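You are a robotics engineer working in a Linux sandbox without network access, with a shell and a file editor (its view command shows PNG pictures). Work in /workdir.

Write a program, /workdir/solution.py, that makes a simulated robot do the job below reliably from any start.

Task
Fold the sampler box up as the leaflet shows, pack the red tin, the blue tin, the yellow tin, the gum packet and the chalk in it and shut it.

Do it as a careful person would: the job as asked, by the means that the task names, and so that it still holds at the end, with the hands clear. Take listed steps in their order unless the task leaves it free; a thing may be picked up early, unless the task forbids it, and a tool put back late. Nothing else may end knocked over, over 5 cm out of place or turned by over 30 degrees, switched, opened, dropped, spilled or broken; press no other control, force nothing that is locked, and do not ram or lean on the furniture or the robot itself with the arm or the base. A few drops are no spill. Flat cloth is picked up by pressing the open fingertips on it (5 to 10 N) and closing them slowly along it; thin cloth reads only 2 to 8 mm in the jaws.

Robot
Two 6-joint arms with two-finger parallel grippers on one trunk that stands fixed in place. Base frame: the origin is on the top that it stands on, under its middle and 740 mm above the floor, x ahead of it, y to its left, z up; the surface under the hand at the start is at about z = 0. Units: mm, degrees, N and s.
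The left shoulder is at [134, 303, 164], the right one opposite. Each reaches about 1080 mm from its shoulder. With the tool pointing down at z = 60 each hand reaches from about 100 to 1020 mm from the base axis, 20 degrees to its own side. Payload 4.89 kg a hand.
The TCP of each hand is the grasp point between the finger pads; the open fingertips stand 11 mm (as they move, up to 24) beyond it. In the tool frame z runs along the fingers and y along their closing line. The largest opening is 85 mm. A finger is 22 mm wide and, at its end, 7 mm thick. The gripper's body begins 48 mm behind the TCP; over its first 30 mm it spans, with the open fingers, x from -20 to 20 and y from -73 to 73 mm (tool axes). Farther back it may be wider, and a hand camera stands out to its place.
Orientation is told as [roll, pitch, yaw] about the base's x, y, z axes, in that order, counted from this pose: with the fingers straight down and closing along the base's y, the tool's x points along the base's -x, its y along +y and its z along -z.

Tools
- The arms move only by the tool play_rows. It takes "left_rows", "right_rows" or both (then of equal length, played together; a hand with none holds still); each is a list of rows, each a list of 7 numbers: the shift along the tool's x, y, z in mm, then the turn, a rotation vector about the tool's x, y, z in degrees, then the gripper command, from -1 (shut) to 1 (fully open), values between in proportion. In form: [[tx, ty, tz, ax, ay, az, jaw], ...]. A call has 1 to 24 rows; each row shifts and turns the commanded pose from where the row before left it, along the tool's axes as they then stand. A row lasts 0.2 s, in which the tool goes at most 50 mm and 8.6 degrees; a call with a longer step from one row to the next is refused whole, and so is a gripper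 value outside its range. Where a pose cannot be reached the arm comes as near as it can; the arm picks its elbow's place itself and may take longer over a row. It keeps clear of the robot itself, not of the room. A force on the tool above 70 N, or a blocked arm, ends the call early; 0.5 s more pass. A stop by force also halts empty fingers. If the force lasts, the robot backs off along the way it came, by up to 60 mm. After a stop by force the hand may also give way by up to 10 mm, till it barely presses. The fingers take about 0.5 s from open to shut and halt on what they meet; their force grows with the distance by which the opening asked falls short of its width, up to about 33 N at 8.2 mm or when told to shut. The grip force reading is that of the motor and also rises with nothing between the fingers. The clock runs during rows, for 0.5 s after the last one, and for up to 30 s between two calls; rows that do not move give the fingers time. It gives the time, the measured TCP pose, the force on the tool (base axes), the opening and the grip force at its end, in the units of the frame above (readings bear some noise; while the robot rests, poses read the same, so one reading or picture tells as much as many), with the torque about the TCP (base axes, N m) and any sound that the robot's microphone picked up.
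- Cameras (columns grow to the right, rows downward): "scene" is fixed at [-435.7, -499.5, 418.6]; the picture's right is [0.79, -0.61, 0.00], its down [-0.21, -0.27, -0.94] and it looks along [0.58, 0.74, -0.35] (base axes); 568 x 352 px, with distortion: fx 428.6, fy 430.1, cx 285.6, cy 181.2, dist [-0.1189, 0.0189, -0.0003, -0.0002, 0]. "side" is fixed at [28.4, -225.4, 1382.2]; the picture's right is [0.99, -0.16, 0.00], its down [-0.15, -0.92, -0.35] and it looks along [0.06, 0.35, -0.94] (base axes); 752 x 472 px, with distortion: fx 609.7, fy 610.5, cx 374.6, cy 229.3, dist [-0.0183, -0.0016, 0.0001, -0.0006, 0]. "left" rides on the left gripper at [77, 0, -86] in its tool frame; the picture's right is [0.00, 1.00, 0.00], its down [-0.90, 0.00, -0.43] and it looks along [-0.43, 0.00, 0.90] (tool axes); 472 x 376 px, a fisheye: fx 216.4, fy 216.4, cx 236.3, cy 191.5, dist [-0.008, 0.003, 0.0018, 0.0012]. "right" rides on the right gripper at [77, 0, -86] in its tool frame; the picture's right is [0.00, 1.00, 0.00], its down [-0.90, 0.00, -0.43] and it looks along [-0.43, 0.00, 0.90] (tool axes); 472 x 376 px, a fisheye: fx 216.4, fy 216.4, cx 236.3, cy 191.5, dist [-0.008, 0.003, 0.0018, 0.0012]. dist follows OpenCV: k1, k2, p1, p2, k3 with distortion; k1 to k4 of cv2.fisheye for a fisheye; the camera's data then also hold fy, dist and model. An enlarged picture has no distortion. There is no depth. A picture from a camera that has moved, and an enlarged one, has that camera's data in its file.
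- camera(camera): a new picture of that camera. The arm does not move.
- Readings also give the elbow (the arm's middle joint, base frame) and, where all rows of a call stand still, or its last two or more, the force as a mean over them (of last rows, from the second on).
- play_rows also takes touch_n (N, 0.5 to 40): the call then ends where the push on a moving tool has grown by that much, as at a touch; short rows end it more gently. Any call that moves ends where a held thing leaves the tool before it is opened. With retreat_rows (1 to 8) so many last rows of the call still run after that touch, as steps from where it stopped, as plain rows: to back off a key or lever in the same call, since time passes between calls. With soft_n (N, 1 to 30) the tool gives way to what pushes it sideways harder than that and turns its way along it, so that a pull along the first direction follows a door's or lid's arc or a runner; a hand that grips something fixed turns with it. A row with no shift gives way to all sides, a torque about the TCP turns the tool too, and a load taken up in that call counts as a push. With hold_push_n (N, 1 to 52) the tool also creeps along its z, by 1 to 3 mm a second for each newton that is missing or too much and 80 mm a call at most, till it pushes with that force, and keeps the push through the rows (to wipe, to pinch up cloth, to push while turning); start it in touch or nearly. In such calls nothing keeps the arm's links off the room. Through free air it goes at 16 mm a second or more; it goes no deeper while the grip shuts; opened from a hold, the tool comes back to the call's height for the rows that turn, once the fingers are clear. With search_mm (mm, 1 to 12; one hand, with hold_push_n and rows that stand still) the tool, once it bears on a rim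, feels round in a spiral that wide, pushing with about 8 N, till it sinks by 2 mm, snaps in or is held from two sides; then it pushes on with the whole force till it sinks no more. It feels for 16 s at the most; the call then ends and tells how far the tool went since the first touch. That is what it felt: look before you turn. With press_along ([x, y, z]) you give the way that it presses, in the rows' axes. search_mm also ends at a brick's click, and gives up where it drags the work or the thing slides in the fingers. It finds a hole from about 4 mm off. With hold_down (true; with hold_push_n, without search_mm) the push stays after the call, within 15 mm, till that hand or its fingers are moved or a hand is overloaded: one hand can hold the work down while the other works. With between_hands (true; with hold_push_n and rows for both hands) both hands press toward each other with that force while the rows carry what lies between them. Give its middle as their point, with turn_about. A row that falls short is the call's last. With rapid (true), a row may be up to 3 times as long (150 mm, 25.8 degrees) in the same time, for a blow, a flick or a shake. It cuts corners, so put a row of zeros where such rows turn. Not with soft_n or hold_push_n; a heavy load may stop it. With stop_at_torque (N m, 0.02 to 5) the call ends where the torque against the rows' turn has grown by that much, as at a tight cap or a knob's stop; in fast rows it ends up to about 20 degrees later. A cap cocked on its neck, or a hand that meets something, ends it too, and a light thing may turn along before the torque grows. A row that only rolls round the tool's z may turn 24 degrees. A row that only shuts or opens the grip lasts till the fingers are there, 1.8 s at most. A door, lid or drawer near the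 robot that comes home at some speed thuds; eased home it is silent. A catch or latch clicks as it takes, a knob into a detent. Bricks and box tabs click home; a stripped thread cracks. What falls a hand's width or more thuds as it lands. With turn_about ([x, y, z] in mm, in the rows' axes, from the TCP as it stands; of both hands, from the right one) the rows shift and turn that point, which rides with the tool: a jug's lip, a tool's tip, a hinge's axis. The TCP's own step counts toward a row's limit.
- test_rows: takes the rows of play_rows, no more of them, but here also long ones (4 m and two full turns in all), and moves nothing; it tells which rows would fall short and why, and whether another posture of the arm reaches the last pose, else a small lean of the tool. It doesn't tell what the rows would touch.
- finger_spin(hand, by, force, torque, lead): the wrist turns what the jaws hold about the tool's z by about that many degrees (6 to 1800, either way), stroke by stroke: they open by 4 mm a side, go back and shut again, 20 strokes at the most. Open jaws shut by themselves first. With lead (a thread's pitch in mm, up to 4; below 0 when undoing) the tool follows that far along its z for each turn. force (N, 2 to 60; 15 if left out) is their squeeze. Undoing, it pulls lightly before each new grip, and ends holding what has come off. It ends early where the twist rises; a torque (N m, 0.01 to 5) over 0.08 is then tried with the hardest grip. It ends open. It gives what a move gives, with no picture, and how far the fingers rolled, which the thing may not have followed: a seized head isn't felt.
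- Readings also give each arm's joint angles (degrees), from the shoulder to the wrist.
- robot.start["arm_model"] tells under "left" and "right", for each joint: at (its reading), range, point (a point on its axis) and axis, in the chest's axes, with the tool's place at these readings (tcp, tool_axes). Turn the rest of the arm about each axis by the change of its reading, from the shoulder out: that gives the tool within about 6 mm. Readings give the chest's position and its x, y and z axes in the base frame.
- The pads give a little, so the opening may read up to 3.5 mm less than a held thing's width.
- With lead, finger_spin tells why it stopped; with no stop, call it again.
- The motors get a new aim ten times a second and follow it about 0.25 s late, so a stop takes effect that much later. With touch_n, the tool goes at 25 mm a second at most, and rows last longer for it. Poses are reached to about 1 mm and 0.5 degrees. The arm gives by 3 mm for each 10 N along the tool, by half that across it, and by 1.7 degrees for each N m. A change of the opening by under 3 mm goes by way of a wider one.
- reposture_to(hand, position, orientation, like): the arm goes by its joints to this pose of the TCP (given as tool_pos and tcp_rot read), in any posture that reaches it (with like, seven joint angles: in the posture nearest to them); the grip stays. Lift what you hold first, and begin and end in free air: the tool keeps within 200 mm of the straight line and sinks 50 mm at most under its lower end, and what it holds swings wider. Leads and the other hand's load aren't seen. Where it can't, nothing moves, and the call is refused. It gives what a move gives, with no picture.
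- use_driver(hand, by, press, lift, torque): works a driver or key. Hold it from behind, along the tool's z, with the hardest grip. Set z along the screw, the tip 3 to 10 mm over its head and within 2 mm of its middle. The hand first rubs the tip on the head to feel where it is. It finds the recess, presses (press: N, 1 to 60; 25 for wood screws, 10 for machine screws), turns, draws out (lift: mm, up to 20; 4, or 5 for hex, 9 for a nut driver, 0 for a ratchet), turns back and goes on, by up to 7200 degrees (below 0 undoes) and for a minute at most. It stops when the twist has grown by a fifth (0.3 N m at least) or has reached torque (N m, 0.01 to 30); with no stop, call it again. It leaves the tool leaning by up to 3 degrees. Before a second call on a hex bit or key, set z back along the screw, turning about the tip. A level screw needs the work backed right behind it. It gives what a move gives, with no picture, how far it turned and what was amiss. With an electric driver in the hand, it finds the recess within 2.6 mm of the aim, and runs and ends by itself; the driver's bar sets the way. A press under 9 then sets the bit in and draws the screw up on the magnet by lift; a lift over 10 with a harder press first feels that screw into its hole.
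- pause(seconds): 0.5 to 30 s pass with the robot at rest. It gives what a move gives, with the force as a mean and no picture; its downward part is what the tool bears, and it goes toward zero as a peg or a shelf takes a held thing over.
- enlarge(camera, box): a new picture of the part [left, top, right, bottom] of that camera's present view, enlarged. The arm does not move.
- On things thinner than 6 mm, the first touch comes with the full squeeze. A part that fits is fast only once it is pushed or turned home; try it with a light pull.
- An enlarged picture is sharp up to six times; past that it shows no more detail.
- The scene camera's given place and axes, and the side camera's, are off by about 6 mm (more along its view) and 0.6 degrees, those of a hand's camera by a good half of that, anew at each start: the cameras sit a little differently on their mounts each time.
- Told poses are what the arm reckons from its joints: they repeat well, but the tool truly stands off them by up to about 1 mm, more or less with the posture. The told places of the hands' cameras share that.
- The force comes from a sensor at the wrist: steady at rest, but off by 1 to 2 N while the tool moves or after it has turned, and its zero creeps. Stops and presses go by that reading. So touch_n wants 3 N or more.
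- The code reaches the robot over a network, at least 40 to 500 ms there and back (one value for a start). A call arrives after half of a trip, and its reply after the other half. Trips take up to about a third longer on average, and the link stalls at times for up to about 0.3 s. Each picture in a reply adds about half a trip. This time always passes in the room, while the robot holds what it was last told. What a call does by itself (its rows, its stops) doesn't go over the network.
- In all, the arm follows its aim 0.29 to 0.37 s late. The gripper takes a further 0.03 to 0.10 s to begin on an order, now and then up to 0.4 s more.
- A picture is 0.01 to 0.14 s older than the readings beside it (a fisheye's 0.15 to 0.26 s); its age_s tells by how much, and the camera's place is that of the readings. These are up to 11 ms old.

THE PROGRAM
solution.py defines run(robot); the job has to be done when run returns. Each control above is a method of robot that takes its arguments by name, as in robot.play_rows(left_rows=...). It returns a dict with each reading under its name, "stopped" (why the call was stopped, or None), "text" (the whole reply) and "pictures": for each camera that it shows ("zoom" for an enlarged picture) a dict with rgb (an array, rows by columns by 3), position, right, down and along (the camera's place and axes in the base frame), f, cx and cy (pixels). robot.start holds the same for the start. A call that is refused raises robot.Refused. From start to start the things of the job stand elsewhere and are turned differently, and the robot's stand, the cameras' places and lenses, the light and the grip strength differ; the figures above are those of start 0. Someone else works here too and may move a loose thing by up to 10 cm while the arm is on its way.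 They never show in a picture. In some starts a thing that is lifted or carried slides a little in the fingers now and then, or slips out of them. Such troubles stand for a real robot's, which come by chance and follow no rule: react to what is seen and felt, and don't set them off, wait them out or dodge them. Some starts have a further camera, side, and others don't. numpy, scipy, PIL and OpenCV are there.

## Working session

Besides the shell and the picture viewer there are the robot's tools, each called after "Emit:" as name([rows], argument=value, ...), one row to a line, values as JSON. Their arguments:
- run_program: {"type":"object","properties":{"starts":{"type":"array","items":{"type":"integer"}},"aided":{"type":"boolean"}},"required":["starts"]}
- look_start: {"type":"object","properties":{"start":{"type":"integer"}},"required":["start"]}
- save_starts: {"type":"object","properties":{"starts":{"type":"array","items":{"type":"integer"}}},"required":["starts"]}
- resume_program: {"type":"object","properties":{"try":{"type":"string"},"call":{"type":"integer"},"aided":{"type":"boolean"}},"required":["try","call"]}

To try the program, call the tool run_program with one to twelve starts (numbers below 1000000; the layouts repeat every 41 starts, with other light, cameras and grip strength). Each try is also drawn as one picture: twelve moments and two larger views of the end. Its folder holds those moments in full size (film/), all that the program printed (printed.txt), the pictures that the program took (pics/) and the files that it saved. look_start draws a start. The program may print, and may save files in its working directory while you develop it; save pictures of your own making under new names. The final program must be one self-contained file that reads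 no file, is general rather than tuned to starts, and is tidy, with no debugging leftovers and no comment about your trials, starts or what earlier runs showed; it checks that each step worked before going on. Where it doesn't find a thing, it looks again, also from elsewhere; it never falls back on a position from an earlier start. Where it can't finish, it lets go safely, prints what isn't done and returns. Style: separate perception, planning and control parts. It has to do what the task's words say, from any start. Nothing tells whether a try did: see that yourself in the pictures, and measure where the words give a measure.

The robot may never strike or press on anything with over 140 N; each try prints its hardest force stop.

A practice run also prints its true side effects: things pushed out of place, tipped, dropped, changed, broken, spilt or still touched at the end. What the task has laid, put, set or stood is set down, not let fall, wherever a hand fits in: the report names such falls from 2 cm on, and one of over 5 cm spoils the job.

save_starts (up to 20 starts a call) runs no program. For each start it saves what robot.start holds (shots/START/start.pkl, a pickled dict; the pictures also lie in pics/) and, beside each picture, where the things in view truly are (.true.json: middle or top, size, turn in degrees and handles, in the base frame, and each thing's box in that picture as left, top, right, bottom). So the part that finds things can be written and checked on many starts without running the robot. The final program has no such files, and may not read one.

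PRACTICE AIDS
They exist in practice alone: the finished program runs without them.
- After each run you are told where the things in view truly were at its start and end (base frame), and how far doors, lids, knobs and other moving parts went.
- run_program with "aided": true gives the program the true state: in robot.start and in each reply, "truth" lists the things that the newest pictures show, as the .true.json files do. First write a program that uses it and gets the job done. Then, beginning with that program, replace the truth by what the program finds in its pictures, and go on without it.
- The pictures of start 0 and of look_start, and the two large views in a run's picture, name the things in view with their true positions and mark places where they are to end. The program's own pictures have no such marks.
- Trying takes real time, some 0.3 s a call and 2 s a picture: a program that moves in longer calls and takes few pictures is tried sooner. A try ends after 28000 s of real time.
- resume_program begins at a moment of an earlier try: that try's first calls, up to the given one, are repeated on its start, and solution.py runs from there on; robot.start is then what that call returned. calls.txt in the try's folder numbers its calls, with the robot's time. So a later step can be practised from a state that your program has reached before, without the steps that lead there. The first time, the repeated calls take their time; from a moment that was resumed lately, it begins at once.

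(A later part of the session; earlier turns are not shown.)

```bash
cd /workdir && tail -12 runs/055_start67/log.txt | cut -c1-420; sed -n '525,540p' runs/055_start67/calls.txt | cut -c1-200; echo; cat runs/055_start80/log.txt | tail -22 | cut -c1-200; cat src/c_plan.py
```

```text
472    room left 14
501 S [122.2 207.1 -91.9] lid=17 | err [-19.2   0.1  -0. ] lid:-10 3s
501 STEP pack the red tin t=959
501    room right 6
505    room right 6
523   SHORT right clock: 1000.4 left_tool_pos: [-255.7, 229.0, 257.4] left_tcp_rot: [15.1, -0.2, -89.8] left_ft_force: [0.3, 2.8, 2.2] left_ft_torque: [-0.41, 0.11, -0.12] left_finger_gap: 0.0 left_finger_force: 27.0 left_joint angles: [134.9, -11.0, 0.0, 111.5, 89.8, 100.8, 46
523      q left [134.9, -11.0, 0.0, 111.5, 89.8, 100.8, 46.1] [134.9 -11.1 111.6  89.8 100.7  46.1]
523      q right [75.3, 32.1, 0.0, 114.3, 176.1, 83.8, -10.9] [ 75.3  32.1 114.3 176.1  83.8 -11. ]
528 S [104.9 207.7 -91.9] back=45 | err [-1.8 -0.5 -0. ] lid:-9 1s
530   !! None thud [3.1 0.6 1.1]
532 PRINT Gave up: a move was stopped: the aim was not reached. Not done: pack the red tin; pack the blue tin; pack the yellow tin; pack the gum packet; pack the chalk; check the packing; shut the lid
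534 END t=1015 real 1359
525 1004.5 s play_rows
526 1005.7 s pause
527 1006.0 s camera
528 1006.2 s camera
529 1009.1 s play_rows
530 1010.7 s play_rows
531 1011.9 s pause
532 1012.0 s camera
533 1013.8 s play_rows
534 1015.4 s play_rows

562 S [110.3 207.2 -92.4] back=45 | err [-2.2  0.1 -0.3] lid:-9 1s
588 S [110.3 207.2 -92.4]  | err [-2.4  0.1 -0.3] lid:-8 1s
591 STEP pack the yellow tin t=1083
612 S [110.3 207.2 -92.4]  | err [-2.5  0.1 -0.3] lid:-7 1s
615 STEP pack the gum packet t=1121
636 S [110.3 207.2 -92.4]  | err [-1.7  0.4 -0.2] lid:-6 1s
639 STEP pack the chalk t=1158
662 S [110.3 207.2 -92.4]  | err [-1.6  0.4 -0.3] lid:-5 1s
665 STEP check the packing t=1196
669 STEP shut the lid t=1200
690 S [105.1 205.8  -8.3] top=91 | err [-0.3 -0.9 -0. ] back:4 lid:-4 1s
695 S [105.1 205.8  -8.3]  | err [-0.4 -0.5 -0. ] back:4 lid:-5 3s
722 S [104.4 210.   -8.8] e+-=90 back=90 w-=87 lid=60 w+=87 | err [0.4 1.3 0.1]  4s
729   !! stopped in row 18 (right hand): the force on the tool changed by as mu None [0.  0.  2.8]
729 PRINT Trying again: a move was stopped: stopped in row 18 (right hand): the force on the tool changed by as much as was asked; the commanded pose now lies on the row's line, as far along as the to
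736 S [105.1 211.3  -8.6] lid=75 inner=88 | err [ 0.2  1.8 -0.1]  2s
746   !! stopped in row 7 (right hand): the force on the tool changed by as muc None [ 0.6 -0.7 -0.1]
746 PRINT Trying again: a move was stopped: stopped in row 7 (right hand): the force on the tool changed by as much as was asked; the commanded pose now lies on the row's line, as far along as the too
753 S [105.4 212.3  -8.8] lid=78 | err [0.3 1.7 0. ]  2s
771 S [105.4 212.2  -8.8] lid=92 | err [ 0.5  1.7 -0.1]  2s
771 PRINT The box is folded, packed and shut.
771 END t=1386 real 1812
# ----------------------------------------------------------------------------
# Planning: the arms as capsules, and ways through free air
# ----------------------------------------------------------------------------

SHOULDER = {"left": np.array([60.0, 420, 164]), "right": np.array([60.0, -420, 164])}
MIRROR = {"left": -1, "right": 1}
JOINT_RANGE = np.array([[-170, 170], [-95, 112], [2, 159], [-66, 273], [15, 165], [-175, 175]])
MM_PER_DEGREE = np.array([3, 3, 7, 3, 3, 2])
# Foot, shoulder, upper arm, elbow, forearm, three wrist links, knuckles, two fingers, camera.
LINK_RADIUS = np.array([85, 85, 80, 55, 38, 40, 40, 40, 18, 13, 13, 20.0])
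MAST = np.array([[[0, 0, 0], [0, 0, 40]], [[-85, 0, 85], [45, 0, 85]], [[0, 0, 90], [-220, 0, 1000]]], float)
MAST_RADIUS = np.array([55, 27, 21.0])
# Where the hands wait: clear of each other, with both cameras on the work.
STANDBY = {"left": tip_at([-130, 230, 235], tool_axes(270)), "right": tip_at([180, 170, 235], tool_axes(90))}
ASIDE = {"left": tip_at([-250, 230, 235], tool_axes(270, 15, 180)), "right": tip_at([280, 60, 260], tool_axes(90))}


def stack(poses):
    return Pose(*(np.array(part, float) for part in zip(*poses)))


def joints(hand, pose):
    """Inverse kinematics (elbow up) of one pose or of a stack of poses."""
    side, z = MIRROR[hand], pose.R[..., 2]
    wrist = pose.p - 242 * z - SHOULDER[hand]
    swing = np.arctan2(wrist[..., 1], wrist[..., 0])
    swing = swing - side * np.arcsin(np.minimum(134 / np.hypot(wrist[..., 0], wrist[..., 1]), 1))
    out = np.stack([np.cos(swing), np.sin(swing), 0 * swing], -1)
    pitch = np.arctan2(dot(z, out), z[..., 2]) - np.pi / 2
    stub = out * np.sin(pitch)[..., None] + Z * np.cos(pitch)[..., None]
    far, high = dot(wrist - 100 * stub, out), (wrist - 100 * stub)[..., 2]
    elbow = np.arccos(np.clip((far ** 2 + high ** 2 - 425 ** 2 - 392 ** 2) / (2 * 425 * 392), -1, 1))
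    lift = np.arctan2(far, high) - np.arctan2(392 * np.sin(elbow), 425 + 392 * np.cos(elbow))
    bend = np.arccos(np.clip(side * dot(z, np.cross(Z, out)), -1, 1))
    roll = side * np.arctan2(dot(pose.R[..., 0], np.cross(stub, z)), -dot(pose.R[..., 0], stub))
    q = wrap(np.degrees(np.stack([side * swing, lift, elbow, lift + elbow + np.pi / 2 - pitch, bend, roll], -1)))
    q[..., 3] = wrap(q[..., 3] - 103) + 103
    return q


def links(hand, q, gap=0):
    """Forward kinematics: the tool's pose and the end points of the links' capsules."""
    side, origin = MIRROR[hand], SHOULDER[hand]
    swing, lift, elbow, nod, bend, roll = np.radians(np.moveaxis(q, -1, 0))[..., None]
    out = X * np.cos(swing) + side * Y * np.sin(swing)
    across = side * np.cross(Z, out)
    upper, fore, stub, ahead = (out * np.sin(a) + Z * np.cos(a) for a in
                                (lift, lift + elbow, lift + elbow - nod + np.pi / 2, lift + elbow - nod + np.pi))
    shoulder, knee = origin + 138 * across, origin + 7 * across + 425 * upper
    wrist1 = knee + 392 * fore
    wrist2 = wrist1 + 127 * across
    wrist3 = wrist2 + 100 * stub
    z = across * np.cos(bend) + ahead * np.sin(bend)
    x = np.cross(stub, z) * np.sin(side * roll) - stub * np.cos(roll)
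    y = np.cross(z, x)
    tcp, half = wrist3 + 242 * z, np.asarray(gap)[..., None] / 2
    ends = [(origin - 130 * Z + 0 * x, origin + 20 * Z + 0 * x), (shoulder - 100 * across, shoulder + 20 * across),
            (shoulder, shoulder + 400 * upper), (knee + 20 * across, knee + 140 * across), (knee + 10 * fore, wrist1),
            (wrist1 - 20 * across, wrist1 + 120 * across), (wrist2 - 20 * stub, wrist3), (wrist3 - 20 * z, tcp - 100 * z),
            (tcp - (48 + 0.15 * half) * y - 66 * z, tcp + (48 + 0.15 * half) * y - 66 * z),
            (tcp + (half + 14) * y - 24 * z, tcp + (half + 3) * y + 12 * z),
            (tcp - (half + 14) * y - 24 * z, tcp - (half + 3) * y + 12 * z),
            (tcp + 40 * x - 115 * z, tcp + 82 * x - 98 * z)]
    return Pose(tcp, np.stack([x, y, z], -1), gap), np.stack([np.stack(pair, -2) for pair in ends], -3)


def between_arms(first, second):
    return least_gap(first, LINK_RADIUS, second, LINK_RADIUS)


def leeway(hand, q, gap=0):
    """How far one arm is from its joints' ends, itself, the mast and the table; and its capsules."""
    body, r = links(hand, q, gap)[1], LINK_RADIUS
    bulk = [5, 6, 7, 11]
    margins = [
        (np.minimum(q - JOINT_RANGE[:, 0], JOINT_RANGE[:, 1] - q) * MM_PER_DEGREE).min(-1),
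        least_gap(body[..., :3, :, :], r[:3], body[..., 5:, :, :], r[5:]),
        least_gap(body[..., 4:5, :, :], r[4:5], body[..., 8:, :, :], r[8:]),
        least_gap(body[..., 2:, :, :], r[2:], MAST, MAST_RADIUS),
        (body[..., 2].min(-1) - r)[..., bulk].min(-1),
    ]
    return np.min(margins, 0), body


def free_way(hand, start, goal, other, apart, hurdles=None):
    """Poses that take a hand from start to goal clear of everything, or None."""
    other_body = links(OTHER[hand], joints(OTHER[hand], other), other.gap)[1]
    gap = max(start.gap, goal.gap)

    def room(q):
        margin, body = leeway(hand, q, gap)
        margin = np.minimum(margin, between_arms(body, other_body))
        x, y, z = np.moveaxis(body[..., 4:, :, :], -1, 0)
        over_things = z + 28 - np.where((y > -110) & ((y < 480) | (x > 240)), 65, 170)
        off_leaflet = np.maximum(0.82 * (345 + 0.7 * z - x), z - 265)
        margin = np.minimum(margin, (np.minimum(over_things, off_leaflet).min(-1) - LINK_RADIUS[4:]).min(-1))
        if hurdles is not None:
            margin = np.minimum(margin, least_gap(body[..., 4:, :, :], LINK_RADIUS[4:], hurdles, np.zeros(len(hurdles))))
        return margin

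    ends = joints(hand, stack([start, goal]))
    at_ends = room(ends)
    if between_arms(links(hand, ends[1], goal.gap)[1], other_body) < apart:
        return None

    def passable(q):
        near = np.abs(q[:, None] - ends).max(-1)
        return room(q) >= np.minimum(clearance, (at_ends - 4 + 0.4 * near).min(-1))

    def line(a, b, stride):
        return np.linspace(a, b, int(np.abs(b - a).max() / stride) + 2)

    chance = np.random.RandomState(0)
    for count, clearance in ((0, 28), (40, 45), (80, 40), (160, 28)):
        spread = np.array([25, 15, 20, 25, 25, 30]) * chance.uniform(0.1, 0.6 + count / 100, (count, 1))
        vias = ends[0] + chance.rand(count, 1) * (ends[1] - ends[0]) + chance.randn(count, 6) * spread
        nodes = np.vstack([ends, vias[passable(vias)]]) if count else ends
        length = np.linalg.norm((nodes[:, None] - nodes) * [2, 2, 2, 1, 1, 0.7], axis=-1)
        queue, reached = [(0, 0, [0])], set()
        while queue:
            _, gone, way = heapq.heappop(queue)
            if way[-1] in reached or (len(way) > 1 and not passable(line(*nodes[way[-2:]], 2.5)).all()):
                continue
            if way[-1] == 1:
                q = np.vstack([line(nodes[a], nodes[b], 0.5)[1:] for a, b in zip(way, way[1:])])
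                return thinned(start, links(hand, q, goal.gap)[0]) + [goal]
            reached.add(way[-1])
            for node in set(range(len(nodes))) - reached:
                farther = gone + length[way[-1], node]
                heapq.heappush(queue, (farther + 1.5 * length[node, 1], farther, way + [node]))
    return None


def thinned(start, dense):
    """Of a dense stack of poses, those that lie about one row apart."""
    kept = [start]
    for p, axes in zip(dense.p, dense.R):
        if np.linalg.norm(p - kept[-1].p) > 34 or np.trace(kept[-1].R.T @ axes) < 1 + 2 * cos(6.8):
            kept.append(Pose(p, axes, dense.gap))
    return kept[1:]


def roomiest(place, hand, strokes, holds=None):
    """Choose among strokes of one hand, and holds of the other, given in the box's frame.

    Earlier ones are preferred while they have ample room. Gives the room and the indices.
    """
    ample = 35
    work = stack([stack([s[i] for i in np.linspace(0, len(s) - 1, 7).astype(int)]) for s in strokes])
    work_room, work_body = leeway(hand, joints(hand, place.pose(work)), work.gap)
    work_room = np.minimum(work_room.min(1), ample)
    if holds is None:
        return work_room.max(), work_room.argmax(), None
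    hold = stack([stack(h) for h in holds])
    hold_room, hold_body = leeway(OTHER[hand], joints(OTHER[hand], place.pose(hold)), hold.gap)
    hold_room = np.minimum(hold_room.min(1), ample)
    best, promise = (-np.inf, 0, 0), work_room.copy()
    for _ in range(10):
        i = promise.argmax()
        rivals = np.flatnonzero(hold_room > best[0])
        if work_room[i] <= best[0] or not len(rivals):
            break
        room = between_arms(work_body[i][:, None], hold_body[rivals, -1][None]).min(0)
        room = np.minimum(np.minimum(room, hold_room[rivals]), work_room[i])
        if room.max() > best[0]:
            best = (room.max(), i, rivals[room.argmax()])
            promise = np.minimum(work_room, between_arms(work_body, hold_body[best[2], -1]).min(1))
        work_room[i] = -np.inf
        promise[work_room <= best[0]] = -np.inf
    return best


def clear_of_walls(box, hand, holds):
    """Those holds in which the hand does not lean on a panel that stands."""
    names = standing(box.angles, 15)
    if not names:
        return holds
    walls = box.place.point(skeleton(box.angles, names))
    body = links(hand, joints(hand, box.place.pose(stack([hold[-1] for hold in holds]))))[1]
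    room = least_gap(body[:, 7:], LINK_RADIUS[7:], walls, np.zeros(len(walls)))
    return [hold for hold, margin in zip(holds, room) if margin >= min(10, room.max())]


def best_alone(strokes):
    """The roomiest of some strokes of the right hand, given in the base frame, while the left one is aside."""
    room, i, _ = roomiest(Place(0, 0, 0), "right", strokes, [[ASIDE["left"]]])
    if room < -10:
        raise Trouble("the arm cannot get there")
    return strokes[i]


def box_room(spots, points, things):
    """For the box at each spot: how far its points are from the left arm's foot, the mast and the things' board.

    Card that lies flat slides under the robot's feet.
    """
    raised = spots[:, None] + points[points[:, 2] > CARD]
    along = MAST[:, 1] - MAST[:, 0]
    offset = raised[..., None, :] - MAST[:, 0]
    offset -= along * np.clip(dot(offset, along) / dot(along, along), 0, 1)[..., None]
    room = np.minimum((np.linalg.norm(offset, axis=-1) - MAST_RADIUS).min(-1),
                      np.linalg.norm((raised - SHOULDER["left"])[..., :2], axis=-1) - 108).min(-1)
    row = np.array(sorted(things, key=lambda foot: foot[1]))
    for middle in [*row, *(row[1:] + row[:-1]) / 2]:
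        room = np.minimum(room, np.linalg.norm((spots[:, None] + points - middle)[..., :2], axis=-1).min(-1) - 46)
    return room


def panel_points(angles):
    edges = skeleton(angles, PANELS)
    return np.unique(np.linspace(edges[:, 0], edges[:, 1], 4, endpoint=False).reshape(-1, 3).round(), axis=0)


SPOTS = np.stack(np.meshgrid(np.arange(-70, 126, 5.0), np.arange(130, 256, 5.0), 0), -1).reshape(-1, 3)


def box_route(box, goal, things):
    """Places through which the box slides and turns to `goal`, with as much room as may be."""
    points = panel_points(box.angles)
    yaws = np.linspace(box.place.yaw, goal.yaw, max(int(abs(goal.yaw - box.place.yaw) / 3), 8))[1:-1]
    stride = ((SPOTS[:, None] - SPOTS) ** 2).sum(-1)
    cost, came_from = ((SPOTS - box.place.point([0, 0, 0])) ** 2).sum(-1), []
    for yaw in yaws:
        cost = cost + 25 * np.maximum(12 - box_room(SPOTS, Place(0, 0, yaw).along(points), things), 0) ** 2
        if yaw != yaws[-1]:
            came_from.append((cost + stride).argmin(1))
            cost = (cost + stride).min(1)
    way = [(cost + ((SPOTS - goal.point([0, 0, 0])) ** 2).sum(-1)).argmin()]
    for earlier in came_from[::-1]:
        way.insert(0, earlier[way[0]])
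    return [Place(*SPOTS[i, :2], yaw) for i, yaw in zip(way, yaws)] + [goal]


def place_for_first_side(place, edge, things):
    """The nearest place, at the blank's own turn, where its first side and the finger that lifts it have room."""
    sweep = np.vstack([panel_points({("side", 1): angle}) for angle in (15, 50, 90, 120, 148)] + [[[160, 0, 5]]])
    room = np.minimum(box_room(SPOTS, place.along(sweep), things), SPOTS[:, 0] - edge - 30)
    way = np.linalg.norm(SPOTS - place.point([0, 0, 0]), axis=-1)
    worth = np.minimum(room, 14) - 0.02 * way - 0.1 * np.maximum(SPOTS[:, 0] - 50, 0)
    return Place(*SPOTS[worth.argmax(), :2], place.yaw)


def place_for_front(edge, things):
    """With the front toward the things, as far out as leaves room for a finger between it and their board."""
    places = [Place(max(x, edge + 98), 188, -96) for x in range(26, 7, -2)]
    roomy = (place for place in places if box_room(place.point([[0, 0, 0]]), place.along([[0, 211, 5]]), things)[0] > 1)
    return next(roomy, places[-1])


def risen(pose):
    """Straight above a pose, and higher than the leaflet."""
    return shifted(pose, max(345 - pose.p[2], 1) * Z)


def viewpoints(hand, target):
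    """Poses from which a hand's camera sees the target from several sides and heights."""
    toward = {"left": 200, "right": 0}[hand]
    poses = [tip_at(target + out * bearing(toward) + height * Z, tool_axes(toward + yaw, lean, toward))
             for yaw, height, out, lean in ((0, 220, 90, 20), (45, 115, 60, 25), (110, 125, 50, 20), (180, 220, 40, 15))]
    return [pose for pose in poses if leeway(hand, joints(hand, pose))[0] > 20]


def lookouts(spots, place):
    """Poses of the right hand from which to look at some spots, then all over the table and into the box."""
    spots = list(spots) + [(300, y, 0) for y in (200, 400, 550, 30)] + [place.point([0, 0, 0]), (200, 350, 0), (200, 50, 0)]
    for spot in spots:
        poses = [tip_at(np.array([min(spot[0], 300), spot[1] - 30 - 4 * lean, 170]), tool_axes(90, lean, 270), WIDEST)
                 for lean in (0, 15, 30, 42)]
        yield poses[np.argmax(np.minimum(leeway("right", joints("right", stack(poses)), WIDEST)[0], 30))]
```

View /workdir/runs/055_start67/film.png

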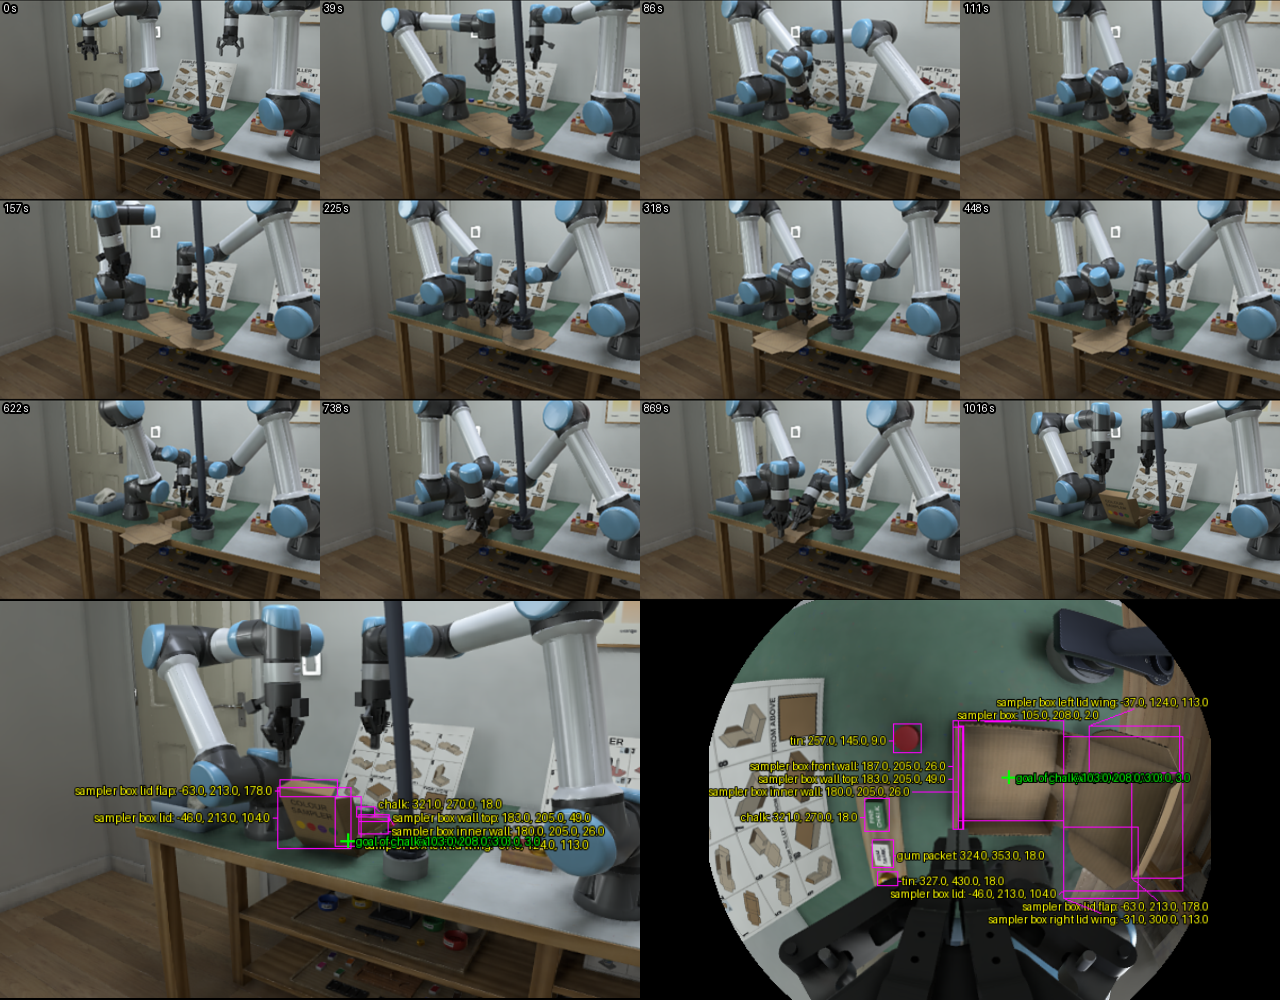

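```bash
cd /workdir && sed -n '500,531p' runs/055_start67/calls.txt | cut -c1-200 | paste - - - ; ls runs/055_start67/pics | tail -16 | tr '\n' ' '; cat opts.py; sed -n 1,149p src/c_strokes.py
```

```text
500 959.6 s camera	501 959.9 s camera	502 964.8 s play_rows
503 968.2 s play_rows	504 969.4 s pause	505 969.6 s camera
506 970.8 s play_rows	507 971.9 s play_rows	508 973.0 s pause
509 973.2 s camera	510 976.8 s play_rows	511 977.9 s play_rows
512 978.9 s play_rows	513 980.0 s play_rows	514 981.1 s pause
515 982.3 s pause	516 982.5 s camera	517 984.7 s play_rows
518 986.1 s play_rows	519 991.8 s play_rows	520 996.4 s play_rows
521 997.9 s play_rows	522 999.4 s play_rows	523 1000.4 s play_rows
524 1002.1 s play_rows	525 1004.5 s play_rows	526 1005.7 s pause
527 1006.0 s camera	528 1006.2 s camera	529 1009.1 s play_rows
530 1010.7 s play_rows	531 1011.9 s pause	
553_left.json 553_left.png 554_right.json 554_right.png 559_right.json 559_right.png 563_right.json 563_right.png 570_right.json 570_right.png 581_left.json 581_left.png 582_right.json 582_right.png 586_right.json 586_right.png import sys,pickle,glob,numpy as np
o=dict(TRUTH='0',FIRST='0',LAST='99',VERBOSE='0',STATE='None',MAXFAIL='3'); o.update(a.split('=') for a in sys.argv[1:])
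def plain(x):
    if isinstance(x,dict): return {k:plain(v) for k,v in x.items()}
    if isinstance(x,(list,tuple,np.ndarray)): return [plain(v) for v in x]
    return x if isinstance(x,int) else round(float(x),3)
if 'R' in o:
    r,n=o.pop('R').split(':'); R=[x for x in pickle.load(open('/workdir/runs/'+r+'/rec.pkl','rb')) if x['tag']=='survey' and x['n']<=int(n)][-1]
    o['STATE']=repr(plain(dict(n=int(n),edge=R['edge'],box=R.get('est') or R['true'],mounts={v[0]:v[2] for v in R['views']},things=R['things'])))
for k,v in o.items(): print(k,'=',v)
if o.get('EXP'): print(open('/workdir/exp.py').read()); print("Job.steps=lambda s:[('exp',lambda:exp(s,s.arms))]")
# ----------------------------------------------------------------------------
# Planning: the strokes that fold the card, in the box's frame
# ----------------------------------------------------------------------------

HOVER = 75
# The end of the shut fingers, in tool axes from the middle of their tips.
FINGER_CORNERS = np.array([[x * HALF_FINGER, y * half, z] for x in (1, -1) for y in (1, -1)
                           for half, z in ((6.5, 0), (12.5, -6))])


class Crease(namedtuple("Crease", "u v out width juts gives", defaults=[False, 0])):
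    """A level crease: where it is worked, and its panel's bearing and width.

    The panel may jut over the table's edge, and may give by some way as further creases in it bend.
    """

    def point(self, radius, angle, under=0):
        """A point at `radius` from the crease, `under` behind the middle of the panel raised by `angle`."""
        return (np.array([self.u, self.v, CARD / 2]) + (radius * cos(angle) + under * sin(angle)) * bearing(self.out)
                + (radius * sin(angle) - under * cos(angle)) * Z)


SIDES = {s: Crease(81.3 * s, -30, 90 - 90 * s, 47.7) for s in (1, -1)}
WINGS = {s: Crease(77.4 * s, -236, 90 - 90 * s, 37.6, True) for s in (1, -1)}
FLAP = Crease(0, -283.1, 270, 37.9, True)
FRONT = Crease(0, 81.8, 90, 100.2, gives=3.5)
BACK = Crease(0, -81.8, 270, 201.3)


def holds_at(points, leans=(0, 15, 30, 40)):
    """Ways to press on the card with the shut fingers: each a pose above it and one in touch."""
    holds = []
    for lean, point, toward, flip in itertools.product(leans, points, range(0, 360, 20), (0, 180)):
        if flip == 0 or lean == 15:
            touch = tip_at([*point, 3], tool_axes(toward + flip, lean, toward), x=bool(lean) * -cos(flip) * HALF_FINGER)
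            holds.append([shifted(touch, HOVER * Z), touch])
    return holds


def lifting_course(crease, start, end):
    """Where the edge of a finger goes that bears on a panel's edge, takes it up and pushes it on to `end`."""
    points, drop = [], 6 if crease.juts else min(start / 3, 6)
    for angle in np.linspace(start, end, int((end - start) * crease.width / 230) + 2):
        bite = np.interp(angle, [0, 20, 55, 80], [5.5, 8.5, 9, 11]) + np.interp(angle, [12, 30], [0, crease.gives])
        points.append(crease.point(crease.width - bite, angle, 1.5) - np.interp(angle, [30, 80], [drop + 0.5, 0]) * Z)
    beside = points[0] + 12 * bearing(crease.out)
    return [beside + (max(HOVER, beside[2] + 30) - beside[2]) * Z, beside] + points


def lifting_strokes(crease, start, end, tilts):
    """The ways to go that course with the side of the shut fingers."""
    strokes = []
    for tilt, flip in itertools.product(tilts, (180, 0)):
        axes = turn(bearing(crease.out), tilt) @ tool_axes(crease.out + flip)
        strokes.append([tip_at(point + 6 * abs(sin(tilt)) * (not crease.juts) * Z, axes, x=cos(flip) * HALF_FINGER)
                        for point in lifting_course(crease, start, end)])
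    return strokes


def ear_strokes(side, end, start, angle):
    """The shut fingers sweep an ear round its upright crease, at its foot so that the side wall does not tip."""
    strokes = []
    for lean, aside, flip in itertools.product((15, 22, 30, 8), (15, 30, 0, 45, -15), (0, 180)):
        if flip and lean > 15:
            continue
        toward = end * (90 - side * aside)
        axes, poses = tool_axes(toward + flip, lean, toward), []
        outline = FINGER_CORNERS @ axes.T
        foot = np.array([side * 81.3, end * 78.3, 6 - outline[:, 2].min()])
        for a in np.linspace(min(start, 0) - 25, angle, 19):
            along, face = np.array([-side * sin(a), end * cos(a), 0]), np.array([side * cos(a), end * sin(a), 0])
            poses.append(tip_at(foot + 41 * along + (1.5 - (outline @ face).min()) * face, axes))
        strokes.append([shifted(poses[0], 65 * Z + 8 * side * X)] + poses)
    return strokes


def on_inner_wall(radius, angle):
    """A point on the outer face of the inner wall, rolled by `angle` over the top of the upright front wall."""
    return np.array([0, 81.8 - 5.9 * sin(angle / 2) - radius * sin(angle) + 1.5 * cos(angle),
                     50.4 + 5.9 * cos(angle / 2) + radius * cos(angle) + 1.5 * sin(angle)])


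def front_stroke(front, roll):
    """Raise the front wall and lay the inner wall over: by its edge, or by the wall's face if it is already rolled."""
    if roll > 45:
        points = [FRONT.point(42, angle, 1.5) for angle in np.linspace(front, 90, 12)]
        points = [points[0] + [0, 22, 70], points[0] + 22 * Y] + points
        points += [on_inner_wall(radius, 85) for radius in (-6, 0, 12, 24, 34)]
    else:
        points = lifting_course(FRONT, front, 90)
        points += [on_inner_wall(np.interp(angle, [0, 72], [34, 41]), angle) for angle in range(12, 73, 10)]
    leans = np.interp(range(-len(points), 0), [-29, -3], [0, 18])
    return [tip_at(point, tool_axes(270, lean, 90), x=-HALF_FINGER) for point, lean in zip(points, leans)]


def front_holds():
    """Pressing on the floor from behind, through the gap between the back ears."""
    touches = [tip_at([0, -48, 8], tool_axes(yaw, 50, 270)) for yaw in (0, 180)]
    return [[shifted(touch, HOVER * Z), touch] for touch in touches]


PINCH = tip_at([45, 78.8, 11], tool_axes(180))


def straddling_stroke():
    """From the end of the front stroke: turn the jaws across the wall, go down over it and pinch it flat.

    The inner finger first slides toward the inner wall's edge. That draws the wall over the ears,
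    which keep its top crease high, so that the tabs swing clear of the floor.
    """
    top = on_inner_wall(41, 85)[2]
    course = ((0, 50, top, 0), (0, 50, top, 40), (0, 48, 54, 42), (0, 41, 45, 48), (0, 41, 36, 48), (5, 45, 27, 44),
              (18, 51, 20, 38), (32, 58, 14, 30), (45, 65, 11, 22), (45, 73, 11, 12))
    return ([tip_at([0, 55, top], tool_axes(270))]
            + [tip_at([u, v + gap / 2, z], tool_axes(180), gap) for u, v, z, gap in course] + [PINCH, PINCH])


def easing_stroke():
    """Push a pinched wall on and up, for tabs that scrape the floor."""
    return [shifted(PINCH, [0, 5, 5]), shifted(PINCH, [0, 6, 14]), shifted(PINCH, 3 * Z)]


def latching_presses():
    """A fingertip on top of the rolled wall: each a pose above it and one in touch."""
    touches = [tip_at([-52, 73, 57], tool_axes(135 + spin, lean, 135)) for lean in (25, 32) for spin in (90, 270)]
    return [[shifted(touch, 45 * Z), touch] for touch in touches]


def dragging_touches():
    return [tip_at([u, 0, CARD], tool_axes(yaw), WIDEST) for u in (40, 70, 100, 115) for yaw in (180, 0)]


def side_grips():
    return [tip_at([82.5, v, 24], tool_axes(yaw, lean, 90), 34)
            for lean in (0, 10, 17, 23, 28) for v in (0, 25, 45) for yaw in (90, 270)]


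def front_grips():
    return [tip_at([u, 78.8, 24], tool_axes(yaw), 34) for u in (0, 30, 50) for yaw in (180, 0)]


# The tins go in first and to the back, so that nothing is carried over what is packed.
TIN_SLOTS, PACKET_SLOTS = ((-48, -33), (0, -33), (48, -33)), ((-35, 25), (35, 25))
# Things cross the middle of the front wall, where one that slips can be picked up again.
GATE = np.array([(0, 122, CARD), (0, 45, CARD)])
# The hand's bearing, the width that it holds, and how far it opens to take it.
Grip = namedtuple("Grip", "yaw width opening")
```

```bash
cd /workdir && sed -n '332,384p' runs/055_start77/calls.txt | cut -c1-200 | paste - - - - ; cat pl.py | head -60; ls runs/055_start77/film; grep -n "room" runs/055_start77/log.txt | head
```

```text
332 580.1 s camera	333 585.7 s play_rows	334 588.9 s play_rows	335 590.0 s pause
336 590.1 s camera	337 590.3 s camera	338 594.1 s play_rows	339 595.1 s play_rows
340 596.0 s play_rows	341 597.0 s play_rows	342 598.1 s pause	343 599.4 s play_rows
344 600.8 s play_rows	345 601.7 s play_rows	346 605.1 s play_rows	347 606.1 s play_rows
348 607.0 s play_rows	349 608.0 s play_rows	350 609.2 s pause	351 610.4 s play_rows
352 611.5 s play_rows	353 612.7 s play_rows	354 613.6 s play_rows	355 614.6 s play_rows
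356 615.5 s play_rows	357 616.5 s play_rows	358 617.5 s play_rows	359 623.0 s play_rows
360 628.6 s play_rows	361 630.8 s play_rows	362 636.3 s play_rows	363 641.6 s play_rows
364 643.6 s play_rows	365 645.2 s play_rows	366 646.3 s play_rows	367 647.9 s play_rows
368 649.4 s play_rows	369 651.8 s play_rows	370 653.7 s play_rows	371 655.0 s pause
372 655.1 s camera	373 655.3 s camera	374 675.1 s play_rows	375 678.6 s play_rows
376 679.8 s pause	377 679.9 s camera	378 680.1 s camera	379 682.1 s play_rows
380 685.7 s play_rows	381 686.8 s pause	382 686.9 s camera	383 687.1 s camera
384 690.9 s play_rows			
import glob
src=''.join(open(f).read() for f in ['src/a_geom.py']+sorted(glob.glob('src/b_*.py'))+['src/c_plan.py','src/c_strokes.py','src/d_ctrl.py']); exec(src)
np.set_printoptions(suppress=True,precision=1,linewidth=200)
NAMES=['base','sh','up','el','fore','w1','w2','w3','kn','f1','f2','cam']
def why(place,hand,stroke,hold):
    W=place.pose(stack(stroke));H=place.pose(hold[-1]); a,A=leeway(hand,joints(hand,W),W.gap); b,B=leeway(OTHER[hand],joints(OTHER[hand],H),H.gap)
    w=min((round(float(least_gap(A[k,i:i+1],LINK_RADIUS[i:i+1],B[j:j+1],LINK_RADIUS[j:j+1]))),k,NAMES[i],NAMES[j]) for k in range(0,len(A),3) for i in range(12) for j in range(12))
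    return round(a.min()),round(b),w
import vis,time,pickle
from PIL import Image
def viewof(f,gap=0):
    c=vis.load(f); h='left' if 'left' in f else 'right'
    A=np.array([c['right'],c['down'],c['along']]); T=np.array([[0,1,0],[-.904,0,-.4276],[-.4276,0,.904]]); R=A.T@T
    p=Pose(c['position']-R@[77,0,-86],R,gap); B=links(h,joints(h,p),gap)[1]
    return View(h,c,np.zeros(6),(np.vstack([B[:11],MAST]),np.r_[LINK_RADIUS[:11],MAST_RADIUS]))
def draw(box,view,k=1.5,reach=2):
    im=cv2.resize(np.uint8(view.rgb),None,fx=k,fy=k,interpolation=cv2.INTER_CUBIC)
    p,a,s=seen_rim(box,view)
    for q in view.pixels(p[s]): cv2.circle(im,tuple(int(v) for v in np.round((q+.5)*k-.5)),0,(255,0,255),-1)
    for q in outline_marks(box,view,reach)[1]: cv2.circle(im,tuple(int(v) for v in np.round((q+.5)*k-.5)),1,(255,255,0),-1)
    return im
def show(ims,n=3,f='m.png'):
    while len(ims)%n: ims=ims+[ims[0]*0]
    Image.fromarray(np.vstack([np.hstack(ims[i:i+n]) for i in range(0,len(ims),n)])).save(f)
def fmt(box): return str(np.array(box.place).round(1))+' '+' '.join(f"{k if isinstance(k,str) else k[0][0]+''.join('+-'[i<0] for i in k[1:])}={v:.1f}" for k,v in box.angles.items())
def parts(hand,pose):
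    q=joints(hand,pose); body,r=links(hand,q,pose.gap)[1],LINK_RADIUS
    def w(I,J,B2=None,r2=None):
        B2=body if B2 is None else B2; r2=r if r2 is None else r2
        return min((round(float(least_gap(body[i:i+1],r[i:i+1],B2[j:j+1],r2[j:j+1]))),NAMES[i],NAMES[j] if B2 is body else j) for i in I for j in J)
    return dict(q=q.round(),self=w(range(3),range(5,12)),fore=w([4],range(8,12)),mast=w(range(2,12),range(3),MAST,MAST_RADIUS),table=round((body[...,2].min(-1)-r)[[5,6,7,11]].min()))
def pair(L,R):
    A=links('left',joints('left',L),L.gap)[1];B=links('right',joints('right',R),R.gap)[1]
    return min((round(float(least_gap(A[i:i+1],LINK_RADIUS[i:i+1],B[j:j+1],LINK_RADIUS[j:j+1]))),NAMES[i],NAMES[j]) for i in range(12) for j in range(12))
import os
def recs(run,tags=None):
    d=glob.glob(f'/workdir/runs/{run:03d}_*' if isinstance(run,int) else '/workdir/runs/%03d_start%d'%run)[0]
    F=sorted(glob.glob(d+'/pics/*.png'),key=lambda f:int(os.path.basename(f).split('_')[0])); F=dict(zip([int(l.split()[0]) for l in open(d+'/calls.txt') if ' camera' in l or ' enlarge' in l][::-1],F[::-1]))
    for r in pickle.load(open(d+'/rec.pkl','rb')):
        if tags and r['tag'] not in tags: continue
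        for k in('prior','true','est'):
            if r.get(k): r[k]=Box(Place(*r[k][0]),r[k][1])
        r['run']=run; r['V']=lambda r=r:[View(h,vis.load(F[n]),m,b) for h,n,m,b in r['views']]
        yield r
00_0s.png
01_36s.png
02_76s.png
03_101s.png
04_156s.png
05_225s.png
06_311s.png
07_433s.png
08_597s.png
09_711s.png
10_833s.png
11_958s.png
```

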